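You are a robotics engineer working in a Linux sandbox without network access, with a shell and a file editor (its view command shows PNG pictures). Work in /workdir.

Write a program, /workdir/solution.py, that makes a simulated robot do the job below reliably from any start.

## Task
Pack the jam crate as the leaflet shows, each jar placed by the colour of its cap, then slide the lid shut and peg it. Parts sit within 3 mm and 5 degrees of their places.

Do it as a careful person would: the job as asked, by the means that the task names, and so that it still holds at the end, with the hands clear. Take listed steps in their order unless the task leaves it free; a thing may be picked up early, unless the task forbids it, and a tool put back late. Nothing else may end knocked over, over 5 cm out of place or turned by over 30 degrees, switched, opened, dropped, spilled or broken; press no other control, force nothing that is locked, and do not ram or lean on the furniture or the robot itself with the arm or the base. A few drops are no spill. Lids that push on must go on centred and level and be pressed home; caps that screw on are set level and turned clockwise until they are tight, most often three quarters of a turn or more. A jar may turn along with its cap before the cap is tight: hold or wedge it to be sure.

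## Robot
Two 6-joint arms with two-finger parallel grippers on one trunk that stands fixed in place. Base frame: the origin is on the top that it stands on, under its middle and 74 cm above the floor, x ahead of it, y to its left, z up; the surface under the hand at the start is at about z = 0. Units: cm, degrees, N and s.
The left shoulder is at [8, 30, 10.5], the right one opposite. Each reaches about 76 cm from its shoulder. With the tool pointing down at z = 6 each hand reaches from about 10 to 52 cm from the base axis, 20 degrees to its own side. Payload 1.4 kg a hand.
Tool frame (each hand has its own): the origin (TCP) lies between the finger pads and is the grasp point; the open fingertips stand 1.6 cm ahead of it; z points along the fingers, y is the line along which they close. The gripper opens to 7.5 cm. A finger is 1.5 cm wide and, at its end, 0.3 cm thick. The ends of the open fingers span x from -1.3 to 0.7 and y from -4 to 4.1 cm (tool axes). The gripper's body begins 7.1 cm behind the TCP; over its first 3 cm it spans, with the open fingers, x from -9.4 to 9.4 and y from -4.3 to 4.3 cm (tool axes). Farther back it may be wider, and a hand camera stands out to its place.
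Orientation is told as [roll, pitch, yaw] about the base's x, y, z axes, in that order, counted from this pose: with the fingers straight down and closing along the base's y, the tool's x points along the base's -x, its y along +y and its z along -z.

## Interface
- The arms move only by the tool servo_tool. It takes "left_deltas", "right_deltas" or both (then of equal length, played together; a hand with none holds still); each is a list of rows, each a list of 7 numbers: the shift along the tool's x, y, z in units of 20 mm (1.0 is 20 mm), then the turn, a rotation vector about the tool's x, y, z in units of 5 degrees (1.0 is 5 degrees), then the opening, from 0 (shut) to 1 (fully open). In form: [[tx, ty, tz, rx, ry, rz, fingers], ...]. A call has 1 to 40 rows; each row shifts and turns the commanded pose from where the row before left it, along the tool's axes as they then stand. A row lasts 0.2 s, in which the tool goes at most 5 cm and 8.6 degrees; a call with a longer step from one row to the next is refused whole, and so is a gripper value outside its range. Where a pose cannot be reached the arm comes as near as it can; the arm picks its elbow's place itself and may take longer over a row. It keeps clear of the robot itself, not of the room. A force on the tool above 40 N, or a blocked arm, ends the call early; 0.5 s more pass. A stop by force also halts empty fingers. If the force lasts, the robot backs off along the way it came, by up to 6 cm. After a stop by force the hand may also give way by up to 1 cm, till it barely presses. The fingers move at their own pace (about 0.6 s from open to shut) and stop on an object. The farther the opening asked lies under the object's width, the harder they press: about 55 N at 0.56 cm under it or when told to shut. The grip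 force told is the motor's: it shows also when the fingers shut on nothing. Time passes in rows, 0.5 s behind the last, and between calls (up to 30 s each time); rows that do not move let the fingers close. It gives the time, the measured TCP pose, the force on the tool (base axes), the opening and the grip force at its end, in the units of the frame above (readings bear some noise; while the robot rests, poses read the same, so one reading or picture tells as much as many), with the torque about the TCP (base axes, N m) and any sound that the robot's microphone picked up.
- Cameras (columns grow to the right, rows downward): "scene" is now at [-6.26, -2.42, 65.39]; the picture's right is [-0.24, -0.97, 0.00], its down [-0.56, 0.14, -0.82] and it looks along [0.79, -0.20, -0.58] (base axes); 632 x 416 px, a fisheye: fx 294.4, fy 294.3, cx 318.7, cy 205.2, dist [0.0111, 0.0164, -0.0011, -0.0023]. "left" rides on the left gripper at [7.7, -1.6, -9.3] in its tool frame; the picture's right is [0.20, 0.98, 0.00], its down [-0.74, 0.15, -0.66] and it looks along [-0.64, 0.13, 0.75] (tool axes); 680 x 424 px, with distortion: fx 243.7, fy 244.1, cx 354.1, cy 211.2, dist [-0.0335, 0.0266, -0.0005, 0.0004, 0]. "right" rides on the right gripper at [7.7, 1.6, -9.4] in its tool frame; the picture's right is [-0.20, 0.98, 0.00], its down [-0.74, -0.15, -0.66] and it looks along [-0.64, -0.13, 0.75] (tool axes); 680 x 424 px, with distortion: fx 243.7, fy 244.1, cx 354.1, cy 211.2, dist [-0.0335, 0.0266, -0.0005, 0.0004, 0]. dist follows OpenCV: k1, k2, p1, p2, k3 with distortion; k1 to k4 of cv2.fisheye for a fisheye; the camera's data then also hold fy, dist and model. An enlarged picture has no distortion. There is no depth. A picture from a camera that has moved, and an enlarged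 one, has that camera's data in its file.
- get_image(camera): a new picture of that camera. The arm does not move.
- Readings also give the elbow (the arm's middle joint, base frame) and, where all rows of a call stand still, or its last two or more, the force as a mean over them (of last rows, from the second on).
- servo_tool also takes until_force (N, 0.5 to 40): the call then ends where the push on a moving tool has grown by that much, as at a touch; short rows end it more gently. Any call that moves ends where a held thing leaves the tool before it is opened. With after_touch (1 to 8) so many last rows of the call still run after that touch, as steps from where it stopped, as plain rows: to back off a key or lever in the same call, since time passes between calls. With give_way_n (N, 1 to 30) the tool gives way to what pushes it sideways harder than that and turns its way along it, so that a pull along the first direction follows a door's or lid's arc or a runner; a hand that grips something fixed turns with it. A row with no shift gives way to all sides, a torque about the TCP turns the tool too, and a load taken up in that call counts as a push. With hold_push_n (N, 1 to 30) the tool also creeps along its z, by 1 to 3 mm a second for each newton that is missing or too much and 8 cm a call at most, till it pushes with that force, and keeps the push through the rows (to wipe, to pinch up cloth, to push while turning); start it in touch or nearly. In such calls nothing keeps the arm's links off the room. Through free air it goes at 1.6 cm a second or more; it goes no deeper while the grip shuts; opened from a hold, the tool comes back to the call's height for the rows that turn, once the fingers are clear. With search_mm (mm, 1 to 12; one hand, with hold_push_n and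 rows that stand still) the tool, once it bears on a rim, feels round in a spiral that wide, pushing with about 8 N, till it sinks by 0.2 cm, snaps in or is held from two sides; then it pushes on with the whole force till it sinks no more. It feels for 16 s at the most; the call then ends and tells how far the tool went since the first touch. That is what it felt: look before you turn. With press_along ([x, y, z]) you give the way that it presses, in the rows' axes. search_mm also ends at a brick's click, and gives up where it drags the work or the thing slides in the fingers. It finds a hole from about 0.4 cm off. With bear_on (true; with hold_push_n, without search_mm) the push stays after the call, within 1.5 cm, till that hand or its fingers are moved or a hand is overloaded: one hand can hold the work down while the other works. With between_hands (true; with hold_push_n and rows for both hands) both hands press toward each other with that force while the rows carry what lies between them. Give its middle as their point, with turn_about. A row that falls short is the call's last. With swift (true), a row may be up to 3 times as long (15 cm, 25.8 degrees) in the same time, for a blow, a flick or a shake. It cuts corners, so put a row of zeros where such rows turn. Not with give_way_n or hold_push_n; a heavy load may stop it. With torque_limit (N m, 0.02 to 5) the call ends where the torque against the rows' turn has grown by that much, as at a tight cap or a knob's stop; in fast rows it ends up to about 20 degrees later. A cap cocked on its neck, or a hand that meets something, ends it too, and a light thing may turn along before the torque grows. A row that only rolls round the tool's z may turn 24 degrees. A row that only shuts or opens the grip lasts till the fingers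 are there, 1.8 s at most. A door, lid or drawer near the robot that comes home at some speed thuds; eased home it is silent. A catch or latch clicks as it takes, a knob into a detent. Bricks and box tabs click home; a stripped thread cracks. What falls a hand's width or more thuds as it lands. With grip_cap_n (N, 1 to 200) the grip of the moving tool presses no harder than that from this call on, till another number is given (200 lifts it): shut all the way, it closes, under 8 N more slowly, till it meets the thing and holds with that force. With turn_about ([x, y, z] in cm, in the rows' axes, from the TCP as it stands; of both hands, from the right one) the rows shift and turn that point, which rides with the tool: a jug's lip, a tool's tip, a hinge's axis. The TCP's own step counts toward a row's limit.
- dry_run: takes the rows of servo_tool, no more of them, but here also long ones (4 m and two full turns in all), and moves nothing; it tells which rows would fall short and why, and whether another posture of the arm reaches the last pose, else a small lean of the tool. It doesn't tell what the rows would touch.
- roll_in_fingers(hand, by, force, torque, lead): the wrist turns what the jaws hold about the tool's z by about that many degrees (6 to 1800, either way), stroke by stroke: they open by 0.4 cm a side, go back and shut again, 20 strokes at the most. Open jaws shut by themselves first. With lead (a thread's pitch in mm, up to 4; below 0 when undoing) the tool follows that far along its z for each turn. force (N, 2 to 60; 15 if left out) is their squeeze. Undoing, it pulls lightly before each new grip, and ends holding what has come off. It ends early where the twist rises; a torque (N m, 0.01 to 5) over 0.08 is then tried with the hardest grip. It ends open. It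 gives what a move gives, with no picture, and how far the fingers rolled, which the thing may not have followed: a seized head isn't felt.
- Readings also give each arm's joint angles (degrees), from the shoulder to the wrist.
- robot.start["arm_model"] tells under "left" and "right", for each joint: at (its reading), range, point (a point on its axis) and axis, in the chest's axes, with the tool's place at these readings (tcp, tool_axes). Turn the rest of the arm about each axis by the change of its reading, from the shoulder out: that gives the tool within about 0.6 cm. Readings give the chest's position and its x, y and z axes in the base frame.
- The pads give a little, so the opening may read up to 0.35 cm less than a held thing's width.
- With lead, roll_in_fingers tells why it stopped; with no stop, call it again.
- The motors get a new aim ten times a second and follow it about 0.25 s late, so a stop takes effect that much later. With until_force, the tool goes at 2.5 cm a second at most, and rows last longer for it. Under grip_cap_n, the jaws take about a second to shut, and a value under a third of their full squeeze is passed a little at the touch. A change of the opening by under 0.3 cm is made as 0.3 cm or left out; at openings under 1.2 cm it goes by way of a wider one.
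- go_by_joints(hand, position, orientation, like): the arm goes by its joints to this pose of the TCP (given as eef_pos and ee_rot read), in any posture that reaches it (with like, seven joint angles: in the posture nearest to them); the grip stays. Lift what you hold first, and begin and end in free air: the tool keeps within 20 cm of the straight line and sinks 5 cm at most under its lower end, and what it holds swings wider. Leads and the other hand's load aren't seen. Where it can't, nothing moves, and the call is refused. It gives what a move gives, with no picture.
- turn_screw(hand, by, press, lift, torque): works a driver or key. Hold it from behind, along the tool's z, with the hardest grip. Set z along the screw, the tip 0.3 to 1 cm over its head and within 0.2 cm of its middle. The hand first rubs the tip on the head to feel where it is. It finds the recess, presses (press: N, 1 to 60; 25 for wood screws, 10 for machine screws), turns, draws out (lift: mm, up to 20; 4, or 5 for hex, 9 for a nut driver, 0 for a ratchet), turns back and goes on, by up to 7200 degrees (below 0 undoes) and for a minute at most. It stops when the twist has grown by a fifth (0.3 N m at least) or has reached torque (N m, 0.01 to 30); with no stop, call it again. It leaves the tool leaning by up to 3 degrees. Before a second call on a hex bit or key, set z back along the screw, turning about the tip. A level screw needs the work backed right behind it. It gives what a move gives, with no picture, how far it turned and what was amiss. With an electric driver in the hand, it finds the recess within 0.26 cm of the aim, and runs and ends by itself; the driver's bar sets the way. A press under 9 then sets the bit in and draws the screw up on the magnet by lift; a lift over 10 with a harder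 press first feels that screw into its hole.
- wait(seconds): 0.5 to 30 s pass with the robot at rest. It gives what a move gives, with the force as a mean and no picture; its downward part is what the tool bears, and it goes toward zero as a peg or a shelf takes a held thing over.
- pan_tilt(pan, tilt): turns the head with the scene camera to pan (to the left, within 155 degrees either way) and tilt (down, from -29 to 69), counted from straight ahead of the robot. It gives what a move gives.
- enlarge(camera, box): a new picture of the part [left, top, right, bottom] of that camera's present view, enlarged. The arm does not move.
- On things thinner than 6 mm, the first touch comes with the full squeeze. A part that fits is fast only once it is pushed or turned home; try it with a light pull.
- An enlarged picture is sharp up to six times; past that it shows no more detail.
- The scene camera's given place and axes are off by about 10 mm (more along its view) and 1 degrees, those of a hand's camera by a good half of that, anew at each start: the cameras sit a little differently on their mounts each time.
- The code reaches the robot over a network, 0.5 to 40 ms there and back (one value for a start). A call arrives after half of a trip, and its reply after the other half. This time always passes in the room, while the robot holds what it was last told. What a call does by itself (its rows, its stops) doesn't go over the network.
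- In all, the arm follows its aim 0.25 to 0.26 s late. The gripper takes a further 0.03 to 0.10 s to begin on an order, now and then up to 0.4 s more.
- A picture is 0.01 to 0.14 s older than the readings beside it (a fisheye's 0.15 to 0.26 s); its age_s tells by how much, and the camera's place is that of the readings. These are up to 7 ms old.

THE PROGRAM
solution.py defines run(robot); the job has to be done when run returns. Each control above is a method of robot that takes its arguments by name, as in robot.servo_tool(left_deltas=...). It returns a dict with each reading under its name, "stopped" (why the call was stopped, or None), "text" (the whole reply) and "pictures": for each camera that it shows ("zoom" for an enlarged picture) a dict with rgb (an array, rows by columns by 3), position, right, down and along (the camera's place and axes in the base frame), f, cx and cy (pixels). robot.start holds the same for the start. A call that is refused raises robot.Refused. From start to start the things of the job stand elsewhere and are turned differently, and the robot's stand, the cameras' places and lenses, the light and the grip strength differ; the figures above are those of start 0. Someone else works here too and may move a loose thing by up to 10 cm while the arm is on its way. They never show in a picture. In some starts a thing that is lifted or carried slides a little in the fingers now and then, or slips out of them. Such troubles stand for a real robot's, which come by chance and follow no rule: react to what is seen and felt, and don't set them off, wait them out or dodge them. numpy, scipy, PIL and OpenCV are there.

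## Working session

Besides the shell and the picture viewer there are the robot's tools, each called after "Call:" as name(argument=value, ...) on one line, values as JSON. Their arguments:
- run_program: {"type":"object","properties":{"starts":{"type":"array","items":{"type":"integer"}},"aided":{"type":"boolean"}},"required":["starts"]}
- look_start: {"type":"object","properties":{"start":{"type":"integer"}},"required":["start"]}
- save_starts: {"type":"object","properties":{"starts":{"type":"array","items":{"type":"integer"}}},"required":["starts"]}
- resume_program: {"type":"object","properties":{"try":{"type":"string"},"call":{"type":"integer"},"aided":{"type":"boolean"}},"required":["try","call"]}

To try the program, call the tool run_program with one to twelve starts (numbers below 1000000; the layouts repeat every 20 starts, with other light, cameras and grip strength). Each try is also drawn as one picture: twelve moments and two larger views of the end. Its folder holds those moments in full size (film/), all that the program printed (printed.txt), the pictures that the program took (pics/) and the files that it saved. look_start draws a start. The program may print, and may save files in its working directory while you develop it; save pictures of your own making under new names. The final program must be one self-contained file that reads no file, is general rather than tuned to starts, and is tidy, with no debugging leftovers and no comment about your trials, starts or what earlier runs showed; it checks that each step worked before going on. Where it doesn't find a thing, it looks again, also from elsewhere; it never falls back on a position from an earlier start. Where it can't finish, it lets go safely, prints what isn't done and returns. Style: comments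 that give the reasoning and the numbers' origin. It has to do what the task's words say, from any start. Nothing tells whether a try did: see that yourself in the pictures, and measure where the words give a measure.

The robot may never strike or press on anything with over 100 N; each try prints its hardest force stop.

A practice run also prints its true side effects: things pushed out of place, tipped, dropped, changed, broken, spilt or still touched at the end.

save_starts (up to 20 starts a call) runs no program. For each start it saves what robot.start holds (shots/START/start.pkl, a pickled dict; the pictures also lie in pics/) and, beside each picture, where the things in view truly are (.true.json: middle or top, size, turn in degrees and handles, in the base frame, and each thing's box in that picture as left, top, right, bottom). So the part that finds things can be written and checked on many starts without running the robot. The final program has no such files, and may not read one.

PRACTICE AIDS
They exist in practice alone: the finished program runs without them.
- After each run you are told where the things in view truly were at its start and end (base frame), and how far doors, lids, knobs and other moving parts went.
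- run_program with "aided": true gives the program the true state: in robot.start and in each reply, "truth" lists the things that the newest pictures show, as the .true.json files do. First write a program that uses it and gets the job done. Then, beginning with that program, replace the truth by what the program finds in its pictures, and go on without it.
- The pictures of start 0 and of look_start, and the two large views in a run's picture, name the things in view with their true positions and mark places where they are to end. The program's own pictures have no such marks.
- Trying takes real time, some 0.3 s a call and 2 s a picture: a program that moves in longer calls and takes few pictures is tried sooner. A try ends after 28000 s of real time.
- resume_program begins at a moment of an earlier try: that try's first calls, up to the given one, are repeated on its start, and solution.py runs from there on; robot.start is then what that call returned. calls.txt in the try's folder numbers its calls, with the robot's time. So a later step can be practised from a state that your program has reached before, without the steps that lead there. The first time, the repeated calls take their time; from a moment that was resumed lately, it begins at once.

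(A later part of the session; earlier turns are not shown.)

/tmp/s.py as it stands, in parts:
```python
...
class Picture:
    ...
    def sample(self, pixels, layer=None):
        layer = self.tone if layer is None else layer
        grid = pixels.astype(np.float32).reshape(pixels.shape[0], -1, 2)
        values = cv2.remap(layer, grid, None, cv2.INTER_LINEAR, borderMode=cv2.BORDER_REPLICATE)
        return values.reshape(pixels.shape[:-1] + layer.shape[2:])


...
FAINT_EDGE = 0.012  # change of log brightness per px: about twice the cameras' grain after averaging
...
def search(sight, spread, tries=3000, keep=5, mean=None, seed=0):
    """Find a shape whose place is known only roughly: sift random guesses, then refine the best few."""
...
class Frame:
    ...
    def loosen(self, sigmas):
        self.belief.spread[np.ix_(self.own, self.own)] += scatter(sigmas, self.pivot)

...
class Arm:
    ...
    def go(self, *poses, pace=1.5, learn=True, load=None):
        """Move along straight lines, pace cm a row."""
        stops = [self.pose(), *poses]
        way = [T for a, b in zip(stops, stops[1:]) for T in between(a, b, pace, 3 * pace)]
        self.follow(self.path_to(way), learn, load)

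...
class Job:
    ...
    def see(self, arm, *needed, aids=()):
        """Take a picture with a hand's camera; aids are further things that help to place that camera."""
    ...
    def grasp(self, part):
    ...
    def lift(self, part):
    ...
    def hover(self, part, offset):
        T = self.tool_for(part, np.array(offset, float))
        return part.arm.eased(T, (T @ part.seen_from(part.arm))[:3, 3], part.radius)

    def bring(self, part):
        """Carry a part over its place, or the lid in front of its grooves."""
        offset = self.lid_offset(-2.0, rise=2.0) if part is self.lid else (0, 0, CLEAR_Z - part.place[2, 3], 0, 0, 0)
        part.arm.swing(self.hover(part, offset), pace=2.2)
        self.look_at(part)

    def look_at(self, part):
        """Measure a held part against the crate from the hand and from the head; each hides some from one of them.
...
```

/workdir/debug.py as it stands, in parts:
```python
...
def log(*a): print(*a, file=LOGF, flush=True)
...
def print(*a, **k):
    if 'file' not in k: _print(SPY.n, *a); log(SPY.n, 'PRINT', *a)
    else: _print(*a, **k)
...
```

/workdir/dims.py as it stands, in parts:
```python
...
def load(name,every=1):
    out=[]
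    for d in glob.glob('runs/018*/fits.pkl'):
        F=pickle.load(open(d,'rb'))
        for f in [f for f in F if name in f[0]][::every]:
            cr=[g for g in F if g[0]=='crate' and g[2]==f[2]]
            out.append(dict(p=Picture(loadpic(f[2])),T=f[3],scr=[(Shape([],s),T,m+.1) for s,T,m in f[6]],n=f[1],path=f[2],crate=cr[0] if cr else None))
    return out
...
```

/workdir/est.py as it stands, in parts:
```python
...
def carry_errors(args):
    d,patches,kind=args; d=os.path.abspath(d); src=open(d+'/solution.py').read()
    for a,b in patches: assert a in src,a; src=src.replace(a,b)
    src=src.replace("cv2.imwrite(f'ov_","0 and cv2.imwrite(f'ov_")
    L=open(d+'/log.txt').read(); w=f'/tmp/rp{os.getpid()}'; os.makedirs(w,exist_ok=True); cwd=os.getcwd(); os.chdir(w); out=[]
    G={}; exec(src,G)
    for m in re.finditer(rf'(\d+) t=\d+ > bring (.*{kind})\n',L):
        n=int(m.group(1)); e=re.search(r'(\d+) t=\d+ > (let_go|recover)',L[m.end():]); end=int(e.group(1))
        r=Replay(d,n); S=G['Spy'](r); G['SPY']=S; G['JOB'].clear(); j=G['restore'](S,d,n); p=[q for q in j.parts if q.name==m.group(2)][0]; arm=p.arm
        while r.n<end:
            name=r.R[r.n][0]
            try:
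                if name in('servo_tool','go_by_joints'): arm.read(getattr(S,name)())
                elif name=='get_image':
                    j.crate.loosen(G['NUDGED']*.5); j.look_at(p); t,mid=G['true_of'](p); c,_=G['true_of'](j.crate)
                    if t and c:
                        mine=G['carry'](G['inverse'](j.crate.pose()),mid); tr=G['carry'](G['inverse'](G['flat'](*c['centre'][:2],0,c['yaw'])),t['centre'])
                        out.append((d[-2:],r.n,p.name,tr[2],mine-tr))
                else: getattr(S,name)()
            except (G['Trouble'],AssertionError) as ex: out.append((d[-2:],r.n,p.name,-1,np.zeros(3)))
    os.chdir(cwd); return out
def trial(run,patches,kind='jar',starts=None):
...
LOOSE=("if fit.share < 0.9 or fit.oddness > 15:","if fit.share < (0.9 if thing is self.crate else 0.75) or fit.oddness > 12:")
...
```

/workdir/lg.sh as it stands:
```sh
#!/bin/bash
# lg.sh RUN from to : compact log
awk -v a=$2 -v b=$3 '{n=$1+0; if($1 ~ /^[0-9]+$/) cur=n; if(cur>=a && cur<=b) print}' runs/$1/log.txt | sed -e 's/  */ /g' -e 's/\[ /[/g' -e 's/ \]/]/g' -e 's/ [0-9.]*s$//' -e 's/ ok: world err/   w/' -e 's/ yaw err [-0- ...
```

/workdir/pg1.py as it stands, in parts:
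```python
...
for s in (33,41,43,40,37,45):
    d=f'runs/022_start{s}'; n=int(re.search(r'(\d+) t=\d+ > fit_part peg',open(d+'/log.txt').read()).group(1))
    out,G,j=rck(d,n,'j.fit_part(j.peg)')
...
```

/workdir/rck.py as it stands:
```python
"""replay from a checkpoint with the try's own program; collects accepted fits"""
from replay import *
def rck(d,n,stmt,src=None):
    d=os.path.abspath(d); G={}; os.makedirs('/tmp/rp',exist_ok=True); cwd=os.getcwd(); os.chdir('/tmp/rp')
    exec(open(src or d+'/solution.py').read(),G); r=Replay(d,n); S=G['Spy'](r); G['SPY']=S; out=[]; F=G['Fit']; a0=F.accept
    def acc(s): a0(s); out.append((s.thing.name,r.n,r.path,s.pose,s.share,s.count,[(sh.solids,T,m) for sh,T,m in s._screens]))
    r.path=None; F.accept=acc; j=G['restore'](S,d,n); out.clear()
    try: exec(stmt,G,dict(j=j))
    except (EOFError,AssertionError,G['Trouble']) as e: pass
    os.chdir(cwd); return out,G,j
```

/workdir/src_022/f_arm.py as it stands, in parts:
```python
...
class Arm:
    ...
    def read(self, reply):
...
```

```bash
cd /workdir && ./lg.sh 023_start1 3 40 | grep -v "seek\| jar\|^   w.*in crate\|divider\|tray\|peg\|lid" | head -50; echo; ./lg.sh 023_start8 98 147 | grep -v " jar\|^   w.*3.8\] tilt\|^   w[^i]*$\|fit crate" | cut -c1-140
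```

```text
 3 fit fingers share 0.99 n 89 odd 3.7 shift [-0.19 0.16 -0. -0.32 -0.23 0.41]
 3 fit fingers share 0.99 n 99 odd 6.3 shift [0.76 -0.08 -0.58 -0.45 0.17 0.48]
 3 t=2 > survey
7 PRINT forced find_crate
 7 t=10 > peer right 10
 9 fit crate share 0.59 n 61 odd 3.1 shift [0.03 1.12 -0.01 1.03 0.49 -5.23]
 9 fit crate share 0.54 n 63 odd 4.2 shift [-0.59 -1.21 -0.17 -0.75 -0.03 -5.96]
 9 fit crate share 0.60 n 63 odd 9.2 shift [0.79 0.5 -1.47 -3.69 -0.32 3.36]
 9 fit crate share 0.57 n 63 odd 4.2 shift [-0.42 -0.27 -1.15 2.71 1.54 2.09]
 10 fit crate share 0.60 n 91 odd 1.4 shift [0.04 0.83 -0.01 1.04 0.54 -3.31]
 10 fit crate share 0.81 n 298 odd 21.0 shift [-4.3 7.61 -2.53 2.2 -2.39 -3.77]
 10 fit crate share 0.81 n 298 odd 21.0 shift [-4.3 7.61 -2.53 2.2 -2.39 -3.77]
   w [-2.62 0.06 -0.02] 
 32 t=19 > bring_crate
 32 t=19 > view_crate right
 34 fit crate share 0.95 n 761 odd 10.9 shift [-3.01 0.95 0.08 -0.03 0.46 0.08]
   w [-0.83 0.05 -0.01] 
 35 fit crate share 0.88 n 426 odd 140.0 shift [-1.91 0.68 -0.27 0. -2.3 2.7]
 35 fit crate share 0.90 n 428 odd 31.8 shift [-1.91 0.67 -0.28 0.09 -2.32 2.84] LOOSE
35 MOVED crate [-1.91 0.67 -0.28 0.09 -2.32 2.84]
   w [1.34 0.98 -0.01] 
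 38 fit crate share 0.96 n 487 odd 4.4 shift [0.01 0.28 0.06 0.05 -0.3 -0.39]
   w [1.07 1.03 -0.01] 
 39 go right [36.5 -0.14 11.77] miss [0.05 -0.1 0.16] [0.17 -0.07 -0.32] F [-2.7 -2.5 1.1] gap 3.25
 40 fit crate share 0.93 n 540 odd 2.3 shift [-0.04 -0.1 0.04 0. -0.12 -0.12]
   w [1.13 1.11 -0.01] 

98 PRINT Trouble: forced drop
 98 t=147 > recover
 100 go right [38.95 -20.02 12.1] miss [-0.04 0.02 -0.04] [-0.1 0.28 0.01] F [-2.6 -0.3 -3.1] gap 0.79
 101 go right [38.9 -20. 16.] miss [-0.05 -0.09 -0.12] [-0. 0.18 -0.13] F [-5.6 -0.7 -4.4] gap 0.79
 101 t=151 > survey
 103 t=156 > seek crate 
 104 t=156 > seek parts tray 
 105 fit parts tray share 0.91 n 498 odd 2.5 shift [-0.21 -0.33 -0.1 0.24 0.23 0.17]
 105 t=156 > seek first short divider 
 106 fit first short divider share 0.11 n 95 odd 0.5 shift [0.03 0.07 -0.02 -0.19 -0. 0.51]
 106 fit first short divider share 0.11 n 95 odd 0.5 shift [0.03 0.07 -0.02 -0.19 -0. 0.51]
 107 fit first short divider share 0.82 n 283 odd 5.0 shift [-0.01 -0.16 0.21 0.69 -0.17 -0.53]
   w [0.46 0.66 -0.01] in crate [22.07 15.2 2.96] true [22.05 15.44 3.] tilt 0
 107 t=156 > seek second short divider 
 108 fit second short divider share 0.95 n 224 odd 1.0 shift [0.05 0.05 -0.1 0.07 0.07 0.08]
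   w [0.59 0.6 0.02] in crate [35.72 14.72 2.99] true [35.64 14.97 3.] tilt 0
 108 t=156 > seek lid 
 109 fit lid share 0.90 n 529 odd 1.8 shift [0.08 0.04 -0.08 -0.08 -0.16 -0.02]
   w [0.55 0.54 -0.07] in crate [26.22 4.6 2.92] true [26.18 4.79 3.] tilt 0
 109 t=156 > seek peg 
 110 fit peg share 0.67 n 101 odd 2.5 shift [-0.09 -0.11 0.22 -0.07 -0.01 0.04]
   w [0.64 0.57 -0.03] in crate [39.27 3.61 2.25] true [39.26 3.83 2.3] tilt 0
 116 t=156 > bring_crate
 116 t=156 > fit_part first short divider
 116 t=156 > grasp first short divider
 116 t=156 > view_crate right
 121 fit lid share 0.99 n 96 odd 2.9 shift [0.52 0.03 -0.22 0.3 -0.47 0.04]
   w [0.44 0.45 -0.07] in crate [26.23 4.6 2.91] true [26.18 4.79 3.] tilt 0
 121 fit first short divider share 0.99 n 75 odd 0.6 shift [0.07 0.01 -0.03 -0.08 0.01 -0.04]
   w [0.37 0.52 -0.02] in crate [22.14 15.23 2.94] true [22.05 15.44 3.] tilt 0
 122 go right [38.83 -20.18 8.34] miss [-0.19 -0.19 0.03] [-0.07 0.1 -0.08] F [0. 0.2 2.3] gap 1.98
 123 fit first short divider share 0.95 n 76 odd 0.7 shift [-0.04 0.04 -0.12 -0.08 -0.05 -0.06]
   w [0.37 0.52 -0.02] in crate [22.13 15.23 2.94] true [22.05 15.44 3.] tilt 0
 124 go right [38.83 -20.17 5.34] miss [0.05 0.06 -0.07] [-0.04 0.19 0.11] F [0.9 -0.6 3.1] gap 1.98
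 125 fit first short divider share 0.90 n 98 odd 2.4 shift [-0.13 -0.06 0.02 0.02 0.03 0.12]
   w [0.4 0.54 -0.02] in crate [22.12 15.24 2.94] true [22.05 15.44 3.] tilt 0
 126 t=176 > lift first short divider
 127 go right [38.91 -20.18 7.81] miss [-0.14 -0.09 -0.22] [0. -0.1 -0.13] F [-0.4 0.3 -2.1] gap 0.22
 128 go right [38.76 -20.27 15.03] miss [-0.05 -0.02 -0.12] [-0. -0.01 0.01] F [-6. -1. -3.9] gap 0.22
 129 fit first short divider share 1.00 n 51 odd 1.4 shift [-0.11 -0.01 -0.03 -0.03 0.07 -0.22]
   w [0.45 0.48 -0.01] in crate [22.18 15.09 12.65] true [22.05 15.24 12.7] tilt 1
 129 t=179 > bring first short divider
 131 fit first short divider share 0.87 n 51 odd 1.1 shift [-0.04 0.02 -0.04 0.07 0.04 -0.19]
   w [0.22 0.42 0.24] in crate [-2.86 -0.02 12.74] true [-2.9 0.1 12.5] tilt 1
 132 t=186 > line_up first short divider 0.2
 133 go right [20.07 5.8 14.3] miss [0.01 0.07 -0.04] [0.13 0.06 0.09] F [0.1 6.6 3.1] gap 0.22
 134 fit first short divider share 0.85 n 53 odd 0.9 shift [0.03 0.01 -0.04 -0.1 -0.2 -0.18]
   w [0.39 0.28 0.15] in crate [-3.11 -0.01 11.95] true [-3.3 -0.08 11.8] tilt 0
 line_up None offset [-0.13 -0.11 8.7 -0.08 0.14 20.02] height 8.71
 135 t=190 > sink first short divider 8.370000000000001 
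 136 go right [20.08 5.82 13.27] miss [-0.04 0.04 -0.02] [0.07 -0.01 -0.02] F [0.6 3.5 1.9] gap 0.22
 sink True offset [-0.04 -0.04 7.75 0.03 0.07 19.98] height 7.75
 137 go right [20.08 5.82 11.4] miss [-0.05 0.07 -0.06] [0.07 -0. -0.03] F [1.2 4.6 2.1] gap 0.22
 137 t=194 > line_up first short divider 0.15
 138 go right [19.88 6.71 11.15] miss [-0.08 0.05 0.06] [0.06 0.09 0.21] F [-0.7 -5.7 -3.7] gap 0.22
 139 fit first short divider share 0.83 n 34 odd 0.4 shift [0.01 0.02 -0.01 0.06 0.03 -0.09]
   w [0.1 0.48 0.1] in crate [-3.11 -0.09 8.9] true [-3.1 0.11 8.8] tilt 0
 line_up None offset [-0.02 -0.05 5.7 -0.17 0.12 0.22] height 5.72
 140 t=197 > sink first short divider 5.2 
 141 go right [19.87 6.73 10.11] miss [-0. -0.04 0.] [0.12 -0.03 -0.19] F [0.2 1.6 2.4] gap 0.22
 sink True offset [0.04 -0. 4.61 0.04 0.12 -0.19] height 4.61
 142 go right [19.87 6.72 8.11] miss [0.1 0. 0.06] [0.11 -0.04 0.01] F [0.6 3. 2.8] gap 0.22
 142 t=201 > seat first short divider
 143 go right [19.88 6.72 5.36] miss [-0.08 0.01 2.59] [1.39 -1.28 0.28] F [-1.2 1.9 15.1] gap 0.22
 144 go right [19.88 6.72 4.51] miss [-0.09 -0. 3.34] [1.96 -1.36 0.19] F [-3.6 -1. 16.8] gap 0.22
144 PRINT Trouble: the first short divider does not go down
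 144 t=205 > recover
 145 go right [19.79 6.72 13.04] miss [0.12 -0.07 -0.1] [-0. -0.11 0.09] F [-0.2 0.2 -3.5] gap 0.22
 146 go right [19.91 6.65 15.03] miss [-0.12 -0.03 0.02] [0.2 -0.2 0.07] F [-0.9 -10. -5.8] gap 0.22
 147 fit first short divider share 0.84 n 52 odd 0.2 shift [-0.09 0.01 -0.01 -0.07 0.71 -0.05]
   w [0.32 0.43 0.02] in crate [-3.04 0.05 12.82] true [-3.11 -0.09 12.8] tilt 3
 147 t=208 > survey
```

```bash
cd /workdir && ./lg.sh 023_start8 64 90 | grep -v " jar\|^   w.*3.8\] tilt\|^   w[^i]*$" | cut -c1-140; grep -n "fit long" -A1 runs/023_start8/log.txt | grep yaw | sed -e 's/.*yaw err/yaw err/' | tail -8; python3 - <<'E'
import pickle
R=pickle.load(open('/workdir/runs/023_start8/replies.pkl','rb'))
for i,(n,r) in enumerate(R[:150]):
    if i>65 and r.get('truth') and n in('get_image','enlarge'):
        T=r['truth']; T=T['things'] if isinstance(T,dict) else T
        s=[(t['name'][:5],t['centre'],t['yaw'],t.get('tilt')) for t in T if t['name'] in('jam crate','long divider')]
        if len(s)==2 and (i<92 or i>135): print(i+1,s)
E
```

```text
 64 fit crate share 0.97 n 572 odd 0.8 shift [0.01 -0.01 0.01 0.12 0.01 -0.]
 64 fit long divider share 1.00 n 106 odd 1.3 shift [-0.01 -0.05 -0.01 -0.1 0.07 0.12]
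   w [0.38 0.47 0.16] in crate [-0.05 -0.01 12.06] true [-0.1 0.1 11.9] tilt 1
 line_up None offset [-0.05 -0.03 8.86 -0.32 0.15 -15.73] height 8.88
 64 t=90 > sink long divider 8.370000000000001 
 65 go right [22.79 3.35 12.96] miss [0.06 0.02 0.03] [-0.01 -0.05 -0.35] F [2.7 3.9 2.5] gap 0.22
 sink True offset [-0.02 0.07 7.8 0.05 -0. -16.35] height 7.80
 66 go right [22.79 3.35 10.29] miss [0. 0.01 0.16] [-0. -0.06 -0.17] F [4.6 6.3 3.3] gap 0.22
 66 t=94 > line_up long divider 0.08
 67 go right [22.93 3.34 10.04] miss [-0. -0.06 -0.21] [-0.28 0.37 -0.22] F [-3.1 -3.1 -1.1] gap 0.22
 68 fit long divider share 0.94 n 113 odd 2.3 shift [0.01 0.01 0.1 0.2 0.09 -0.04]
   w [0.48 0.46 0.11] in crate [0.06 -0.02 7.91] true [0. -0.1 7.8] tilt 1
 68 fit crate share 0.96 n 623 odd 0.7 shift [0.02 0.07 -0.05 -0.07 -0.06 -0.07]
 69 fit crate share 0.96 n 551 odd 1.0 shift [0.03 -0.03 -0. 0.11 -0.04 0.05]
 69 fit long divider share 1.00 n 63 odd 4.3 shift [0.04 -0.06 -0.1 -0.11 -0.47 -0.04]
   w [0.41 0.47 0.07] in crate [0.05 -0.11 7.87] true [0. -0.1 7.8] tilt 1
 70 go right [22.96 3.34 10.02] miss [0.15 -0.03 -0.12] [-0.1 -0.03 0.12] F [2.8 6.3 2.1] gap 0.22
 71 go right [22.96 3.34 10.02] miss [-0. 0.04 -0.] [0. -0.22 0.16] F [1.2 2.3 0.3] gap 0.22
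 line_up None offset [-0.04 0.01 4.85 0.22 0. 0.16] height 4.85
 71 t=99 > sink long divider 4.4 
 72 go right [22.96 3.34 8.97] miss [0.14 0.09 0.71] [0.31 -0.41 -0.09] F [2.2 5.1 8.] gap 0.22
 74 go right [22.96 3.34 8.97] miss [0.31 0.12 0.69] [0.32 -1.18 -0.6] F [0.9 5.4 6.7] gap 0.22
 76 go right [22.96 3.34 8.97] miss [0.06 0.08 0.73] [0.61 -0.5 -0.12] F [1.3 2. 6.3] gap 0.22
 78 go right [22.96 3.34 8.97] miss [0.06 0.13 0.15] [0.11 -0.41 -0.3] F [3. 4.8 1.6] gap 0.22
 sink True offset [-0.13 0.1 3.95 0.41 0.1 -0.3] height 3.96
 78 t=124 > seat long divider
 79 go right [22.96 3.33 5.02] miss [0.1 0.11 0.3] [-0.09 -0.32 -0.29] F [1.7 1.5 5.4] gap 0.22
 seat None offset [-0.09 0.18 0.2 0.32 0.01 -0.38] height 0.21
 80 t=127 > let_go long divider
 82 go right [23.11 3.43 7.87] miss [-0. 0.07 -0.11] [-0.21 0. 0.19] F [2.5 3.7 -1.6] gap 2.41
 83 go right [23.11 3.51 16.] miss [0.19 0.03 -0.03] [-0.09 -0.1 -0.13] F [-4.9 -8.6 -6.9] gap 2.41
 84 fit crate share 0.93 n 464 odd 4.6 shift [-0.06 -0.1 0. 0.03 0.06 1.79]
 84 fit long divider share 1.00 n 76 odd 20.8 shift [0.22 0.48 0. 0.68 0.06 -2.39]
   w [0.56 0.37 -0.01] in crate [0.18 0.39 3.19] true [0.01 0.4 3.2] tilt 0
 84 t=132 > fit_part first short divider
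 84 t=132 > grasp first short divider
 86 fit lid share 1.00 n 105 odd 1.6 shift [0.03 -0. 0.02 0.32 -0.06 0.02]
   w [0.56 0.52 -0.07] in crate [26.24 4.61 2.91] true [26.18 4.79 3.] tilt 0
 86 fit first short divider share 0.99 n 72 odd 0.6 shift [0.06 0.02 -0.03 0.13 -0.04 -0.04]
   w [0.52 0.61 -0.02] in crate [22.1 15.25 2.95] true [22.05 15.44 3.] tilt 0
 87 go right [39.03 -20.09 8.35] miss [-0.03 0.08 -0.05] [-0.05 -0.05 -0.01] F [0.6 0.8 3.4] gap 2.02
 88 fit first short divider share 0.97 n 78 odd 0.5 shift [-0.01 0.02 -0.03 0.19 -0.04 -0.03]
   w [0.53 0.62 -0.02] in crate [22.09 15.26 2.95] true [22.05 15.44 3.] tilt 0
 89 go right [39.03 -20.08 5.34] miss [-0.05 0.15 -0.11] [-0.03 0.08 0.1] F [-3.6 -1. 0.4] gap 2.02
 90 go right [39.03 -20.08 5.34] miss [-0.21 -0.05 -0.04] [-0.13 0.55 0.07] F [-3.7 0.6 -2.2] gap 2.02
yaw err 0.1 in crate [28.36 20.83 12.7 ] true [28.3 21.3 12.7] yaw -90.0 tilt 1
yaw err 0.2 in crate [-0.03  0.13 12.71] true [ 0.1  0.3 12.5] yaw -89.0 tilt 1
yaw err 0.2 in crate [ 0.14  0.2  12.55] true [ 0.1  0.3 12.5] yaw -89.0 tilt 1
yaw err 0.9 in crate [-0.05 -0.04 12.08] true [ 0.   0.1 11.9] yaw -106.0 tilt 1
yaw err 1.0 in crate [-0.05 -0.01 12.06] true [-0.1  0.1 11.9] yaw -106.0 tilt 1
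yaw err 0.5 in crate [ 0.06 -0.02  7.91] true [ 0.  -0.1  7.8] yaw -90.0 tilt 1
yaw err 0.5 in crate [ 0.05 -0.11  7.87] true [ 0.  -0.1  7.8] yaw -90.0 tilt 1
yaw err 0.1 in crate [0.18 0.39 3.19] true [0.01 0.4  3.2 ] yaw -90.0 tilt 0
68 [('jam c', [22.5, 3.3, 4.5], -90.0, 0), ('long ', [22.4, 3.3, 7.8], -90.0, 1)]
69 [('jam c', [22.5, 3.3, 4.5], -90.0, 0), ('long ', [22.4, 3.3, 7.8], -90.0, 1)]
84 [('jam c', [22.3, 3.3, 4.5], -88.0, 0), ('long ', [22.7, 3.3, 3.2], -90.0, 0)]
86 [('jam c', [22.3, 3.3, 4.5], -88.0, 0), ('long ', [22.7, 3.3, 3.2], -90.0, 0)]
88 [('jam c', [22.3, 3.3, 4.5], -88.0, 0), ('long ', [22.7, 3.3, 3.2], -90.0, 0)]
92 [('jam c', [22.3, 3.3, 4.5], -88.0, 0), ('long ', [22.7, 3.3, 3.2], -90.0, 0)]
139 [('jam c', [22.3, 3.3, 4.5], -88.0, 0), ('long ', [22.7, 3.3, 3.2], -90.0, 0)]
140 [('jam c', [22.3, 3.3, 4.5], -88.0, 0), ('long ', [22.7, 3.3, 3.2], -90.0, 0)]
147 [('jam c', [22.4, 3.3, 4.5], -88.0, 0), ('long ', [22.7, 3.4, 3.2], -90.0, 0)]
149 [('jam c', [22.4, 3.3, 4.5], -88.0, 0), ('long ', [22.7, 3.4, 3.2], -90.0, 0)]
150 [('jam c', [22.4, 3.3, 4.5], -88.0, 0), ('long ', [22.7, 3.4, 3.2], -90.0, 0)]
```

```bash
cd /workdir && cat > sk.py <<'E'
import re,sys,glob,collections
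C=collections.defaultdict(list)
for d in sorted(sum([glob.glob('runs/'+a+'*') for a in sys.argv[1:]],[])):
    L=open(d+'/log.txt').read()
    for m in re.finditer(r'> sink (.*?) ([\d.]+) *\n(.*?)sink (True|False)',L,re.S):
        n=m.group(3).count(' go ')-1; name=m.group(1).split()[-1] if 'jar' in m.group(1) else m.group(1).replace('first ','').replace('second ','')
        C[name,round(float(m.group(2)),1)].append(n if m.group(4)=='True' else 'X')
for k,v in C.items(): print(k,dict(collections.Counter(v)))
E
python3 sk.py 019 020 022 023; grep -c "> try_grooves" runs/02[23]*/log.txt | cut -d: -f2 | tr '\n' ' '; for d in runs/02[023]*; do awk '/> line_up long divider 0.08/{f=1} f&&/line_up None/{a=$0} f&&/> sink long/{n=0} f&&/ go /{n++} f&&/sink [TF]/{print n-1, a, $0; f=0}' $d/log.txt | sed -e 's/  */ /g' -e 's/\[ /[/g' -e 's/line_up None offset//' -e 's/height [0-9.]*//g'| head -1; done | sort | cut -c1-120
```

```text
('long divider', 8.4) {0: 39}
('long divider', 4.4) {1: 4, 0: 34, 3: 1}
('short divider', 8.4) {0: 78}
('short divider', 5.2) {0: 77, 1: 1}
('jar', 8.4) {0: 211}
('jar', 5.2) {0: 209, 'X': 2, 1: 2}
('peg', 2.1) {0: 11, 1: 3}
('peg', 1.9) {1: 12, 0: 13, 2: 2}
('peg', 1.4) {1: 6, 0: 10, 'X': 2}
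1 1 1 1 1 1 1 1 1 1 1 1 1 0 1 1 1 0 0 0 0 0 0 1 
```

```bash
cd /workdir && cat >> est.py <<'E'
def LIN(g): return [("profile = sum(picture.sample(line + side * along[:, None]) for side in (-3, -1.5, 0, 1.5, 3)) / 5\n    slope = np.sqrt(((profile[:, 2:] - profile[:, :-2]) ** 2).mean(-1))",
 f"profile = sum(np.exp({g}*picture.sample(line + side * along[:, None])) for side in (-3, -1.5, 0, 1.5, 3)) / 5\n    rise = profile[:, 2:] - profile[:, :-2]; slope = np.sqrt((rise ** 2).mean(-1)); strength = np.sqrt(((rise / profile[:, 1:-1]) ** 2).mean(-1))[:, 1:-1] / {g}"),
 ("(here > FAINT_EDGE)","(strength > FAINT_EDGE)"),("return offsets, here * peak","return offsets, strength * peak")]
E
cat > pg2.py <<'E'
from rck import *
from est import LIN
import re,cv2
for g in (0,1,2):
  E=[];SH=[];Q=[]
  for s in (33,38,39,40,41,43,45,47):
    d=f'runs/022_start{s}'; n=int(re.search(r'(\d+) t=\d+ > fit_part peg',open(d+'/log.txt').read()).group(1))
    src=open(d+'/solution.py').read()
    for a,b in (LIN(g) if g else []): assert a in src; src=src.replace(a,b)
    open('/tmp/s.py','w').write(src)
    out,G,j=rck(d,n,'j.grasp(j.peg); j.lift(j.peg); j.bring(j.peg); j.lid.loosen([0.2,0,0,0,0,0]); j.see(j.right,aids=[j.crate,j.lid]); j.right.go(j.hover(j.peg,(0,0,2.4,0,0,0)),pace=.6); j.look_at(j.peg)','/tmp/s.py')
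    L=open('/tmp/rp/log.txt').read()
    m=re.findall(r'fit peg .*share (\S+).*shift \[(.*?)\].*\n.*in crate \[(.*?)\] true \[(.*?)\]',L)[-2:]
    for q in m:
        f=lambda t:np.array(t.split(),float); E.append(f(q[3])-f(q[2])); SH.append(f(q[1])[:3]); Q.append(float(q[0]))
  E=np.array(E); print(g,'err mean',E.mean(0).round(3),'sd',E.std(0).round(3),'shift',np.mean(SH,0).round(3),np.std(SH,0).round(3),np.mean(Q), E[:,0].round(2)[1::2])
E
cat > est1.py <<'E'
from est import *
S=(33,38,40,41,42,44)
for g in (1,2): print(g); trial('022',[LOOSE]+LIN(g),'e jar',S)
E
export OMP_NUM_THREADS=1 OPENBLAS_NUM_THREADS=1; python3 pg2.py 2>&1 | tail; timeout 450 python3 est1.py 2>&1 | tail -12
```

```text
0 err mean [ 0.16 -0.01  0.05] sd [0.04 0.09 0.06] shift [-0.22  0.03 -0.16] [0.07 0.01 0.03] 0.9456249999999999 [0.15 0.1  0.07 0.16 0.22 0.21 0.12 0.12]
1 err mean [ 0.12 -0.01  0.04] sd [0.07 0.1  0.05] shift [-0.14  0.03 -0.11] [0.05 0.01 0.04] 0.9556250000000001 [0.11 0.07 0.07 0.15 0.22 0.   0.11 0.08]
2 err mean [ 0.12 -0.02  0.04] sd [0.07 0.12 0.06] shift [-0.08  0.02 -0.06] [0.03 0.01 0.03] 0.95 [0.09 0.01 0.04 0.12 0.2  0.   0.11 0.08]
1
lost []
purple  | [ 0.06  0.05 -0.08] sd [0.05 0.04 0.04] | [ 0.03  0.08 -0.1 ] sd [0.05 0.05 0.03] | [ 0.05 -0.04 -0.03] sd [0.04 0.06 0.03]
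blue j  | [-0.   -0.01 -0.02] sd [0.04 0.06 0.03] | [ 0.04 -0.06  0.02] sd [0.06 0.06 0.05] | [ 0.02 -0.15  0.01] sd [0.06 0.1  0.05]
orange  | [-0.   -0.02  0.  ] sd [0.05 0.05 0.04] | [ 0.04 -0.05  0.01] sd [0.03 0.03 0.04] | [ 0.   -0.03 -0.  ] sd [0.04 0.04 0.05]
rms [0.06 0.1  0.06] worst [(('42', 317, 'blue jar'), array([-0.09, -0.41, -0.01])), (('42', 312, 'blue jar'), array([-0.08, -0.36,  0.02])), (('42', 346, 'blue jar'), array([ 0.01, -0.24,  0.01]))]
2
lost []
purple  | [ 0.09  0.08 -0.1 ] sd [0.06 0.04 0.04] | [ 0.04  0.11 -0.11] sd [0.06 0.05 0.04] | [ 0.06 -0.02 -0.03] sd [0.04 0.05 0.04]
blue j  | [ 0.01 -0.   -0.  ] sd [0.04 0.06 0.03] | [ 0.04 -0.05  0.05] sd [0.06 0.06 0.05] | [ 0.04 -0.1   0.02] sd [0.06 0.1  0.05]
orange  | [-0.   -0.01  0.02] sd [0.05 0.05 0.04] | [ 0.04 -0.01  0.02] sd [0.04 0.03 0.04] | [-0.    0.01 -0.01] sd [0.04 0.03 0.05]
rms [0.07 0.08 0.06] worst [(('42', 312, 'blue jar'), array([-0.08, -0.3 ,  0.04])), (('42', 317, 'blue jar'), array([-0.09, -0.26,  0.04])), (('42', 201, 'purple jar'), array([ 0.12,  0.11, -0.2 ]))]
```

```bash
cd /workdir; ls; wc -l src/*.py; cat build.sh
```

```text
F.pkl
F2.pkl
build.sh
col.py
debug.py
dev.py
dimfit.py
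dims.py
dims2.py
dims3.py
e1.py
e2.py
e3.py
e4.py
e5.py
ed.py
est.py
est1.py
ev.sh
exp_base.py
exp_base2.py
f1.py
f2.py
fits.pkl
g.pkl
g2.pkl
geo1.py
geo10.py
geo11.py
geo2.py
geo3.py
geo4.py
geo5.py
geo6.py
geo7.py
geo8.py
geo9.py
js2.py
jst.py
k1.py
kin.py
lg.sh
m.png
m0.png
m12.png
m16.png
m2.png
m4.png
m8.png
mock.py
mont.py
mv.py
old
ov_347.jpg
ov_348.jpg
ov_354.jpg
ov_355.jpg
ov_361.jpg
ov_362.jpg
ov_366.jpg
ov_371.jpg
ov_373.jpg
ov_387.jpg
ov_413.jpg
ovs.py
pg1.py
pg2.py
pics
rck.py
replay.py
rp.py
rs.sh
runs
scen.py
scen.txt
shots
sk.py
sol018.py
solution.py
src
src_019
src_022
start0
t1.py
t2.py
t3.py
tl.py
tr.py
truth.txt
viz.py
   59 src/a_geom.py
  275 src/b_vision.py
   70 src/c_kin.py
  138 src/d_shapes.py
  157 src/e_belief.py
  201 src/f_arm.py
   90 src/g_find.py
  401 src/h_job.py
  292 src/i_steps.py
  116 src/j_run.py
 1799 total
#!/bin/bash
cd /workdir; if [ "$1" = final ]; then cat src/*.py > solution.py; else cat src/*.py debug.py > solution.py; fi
```

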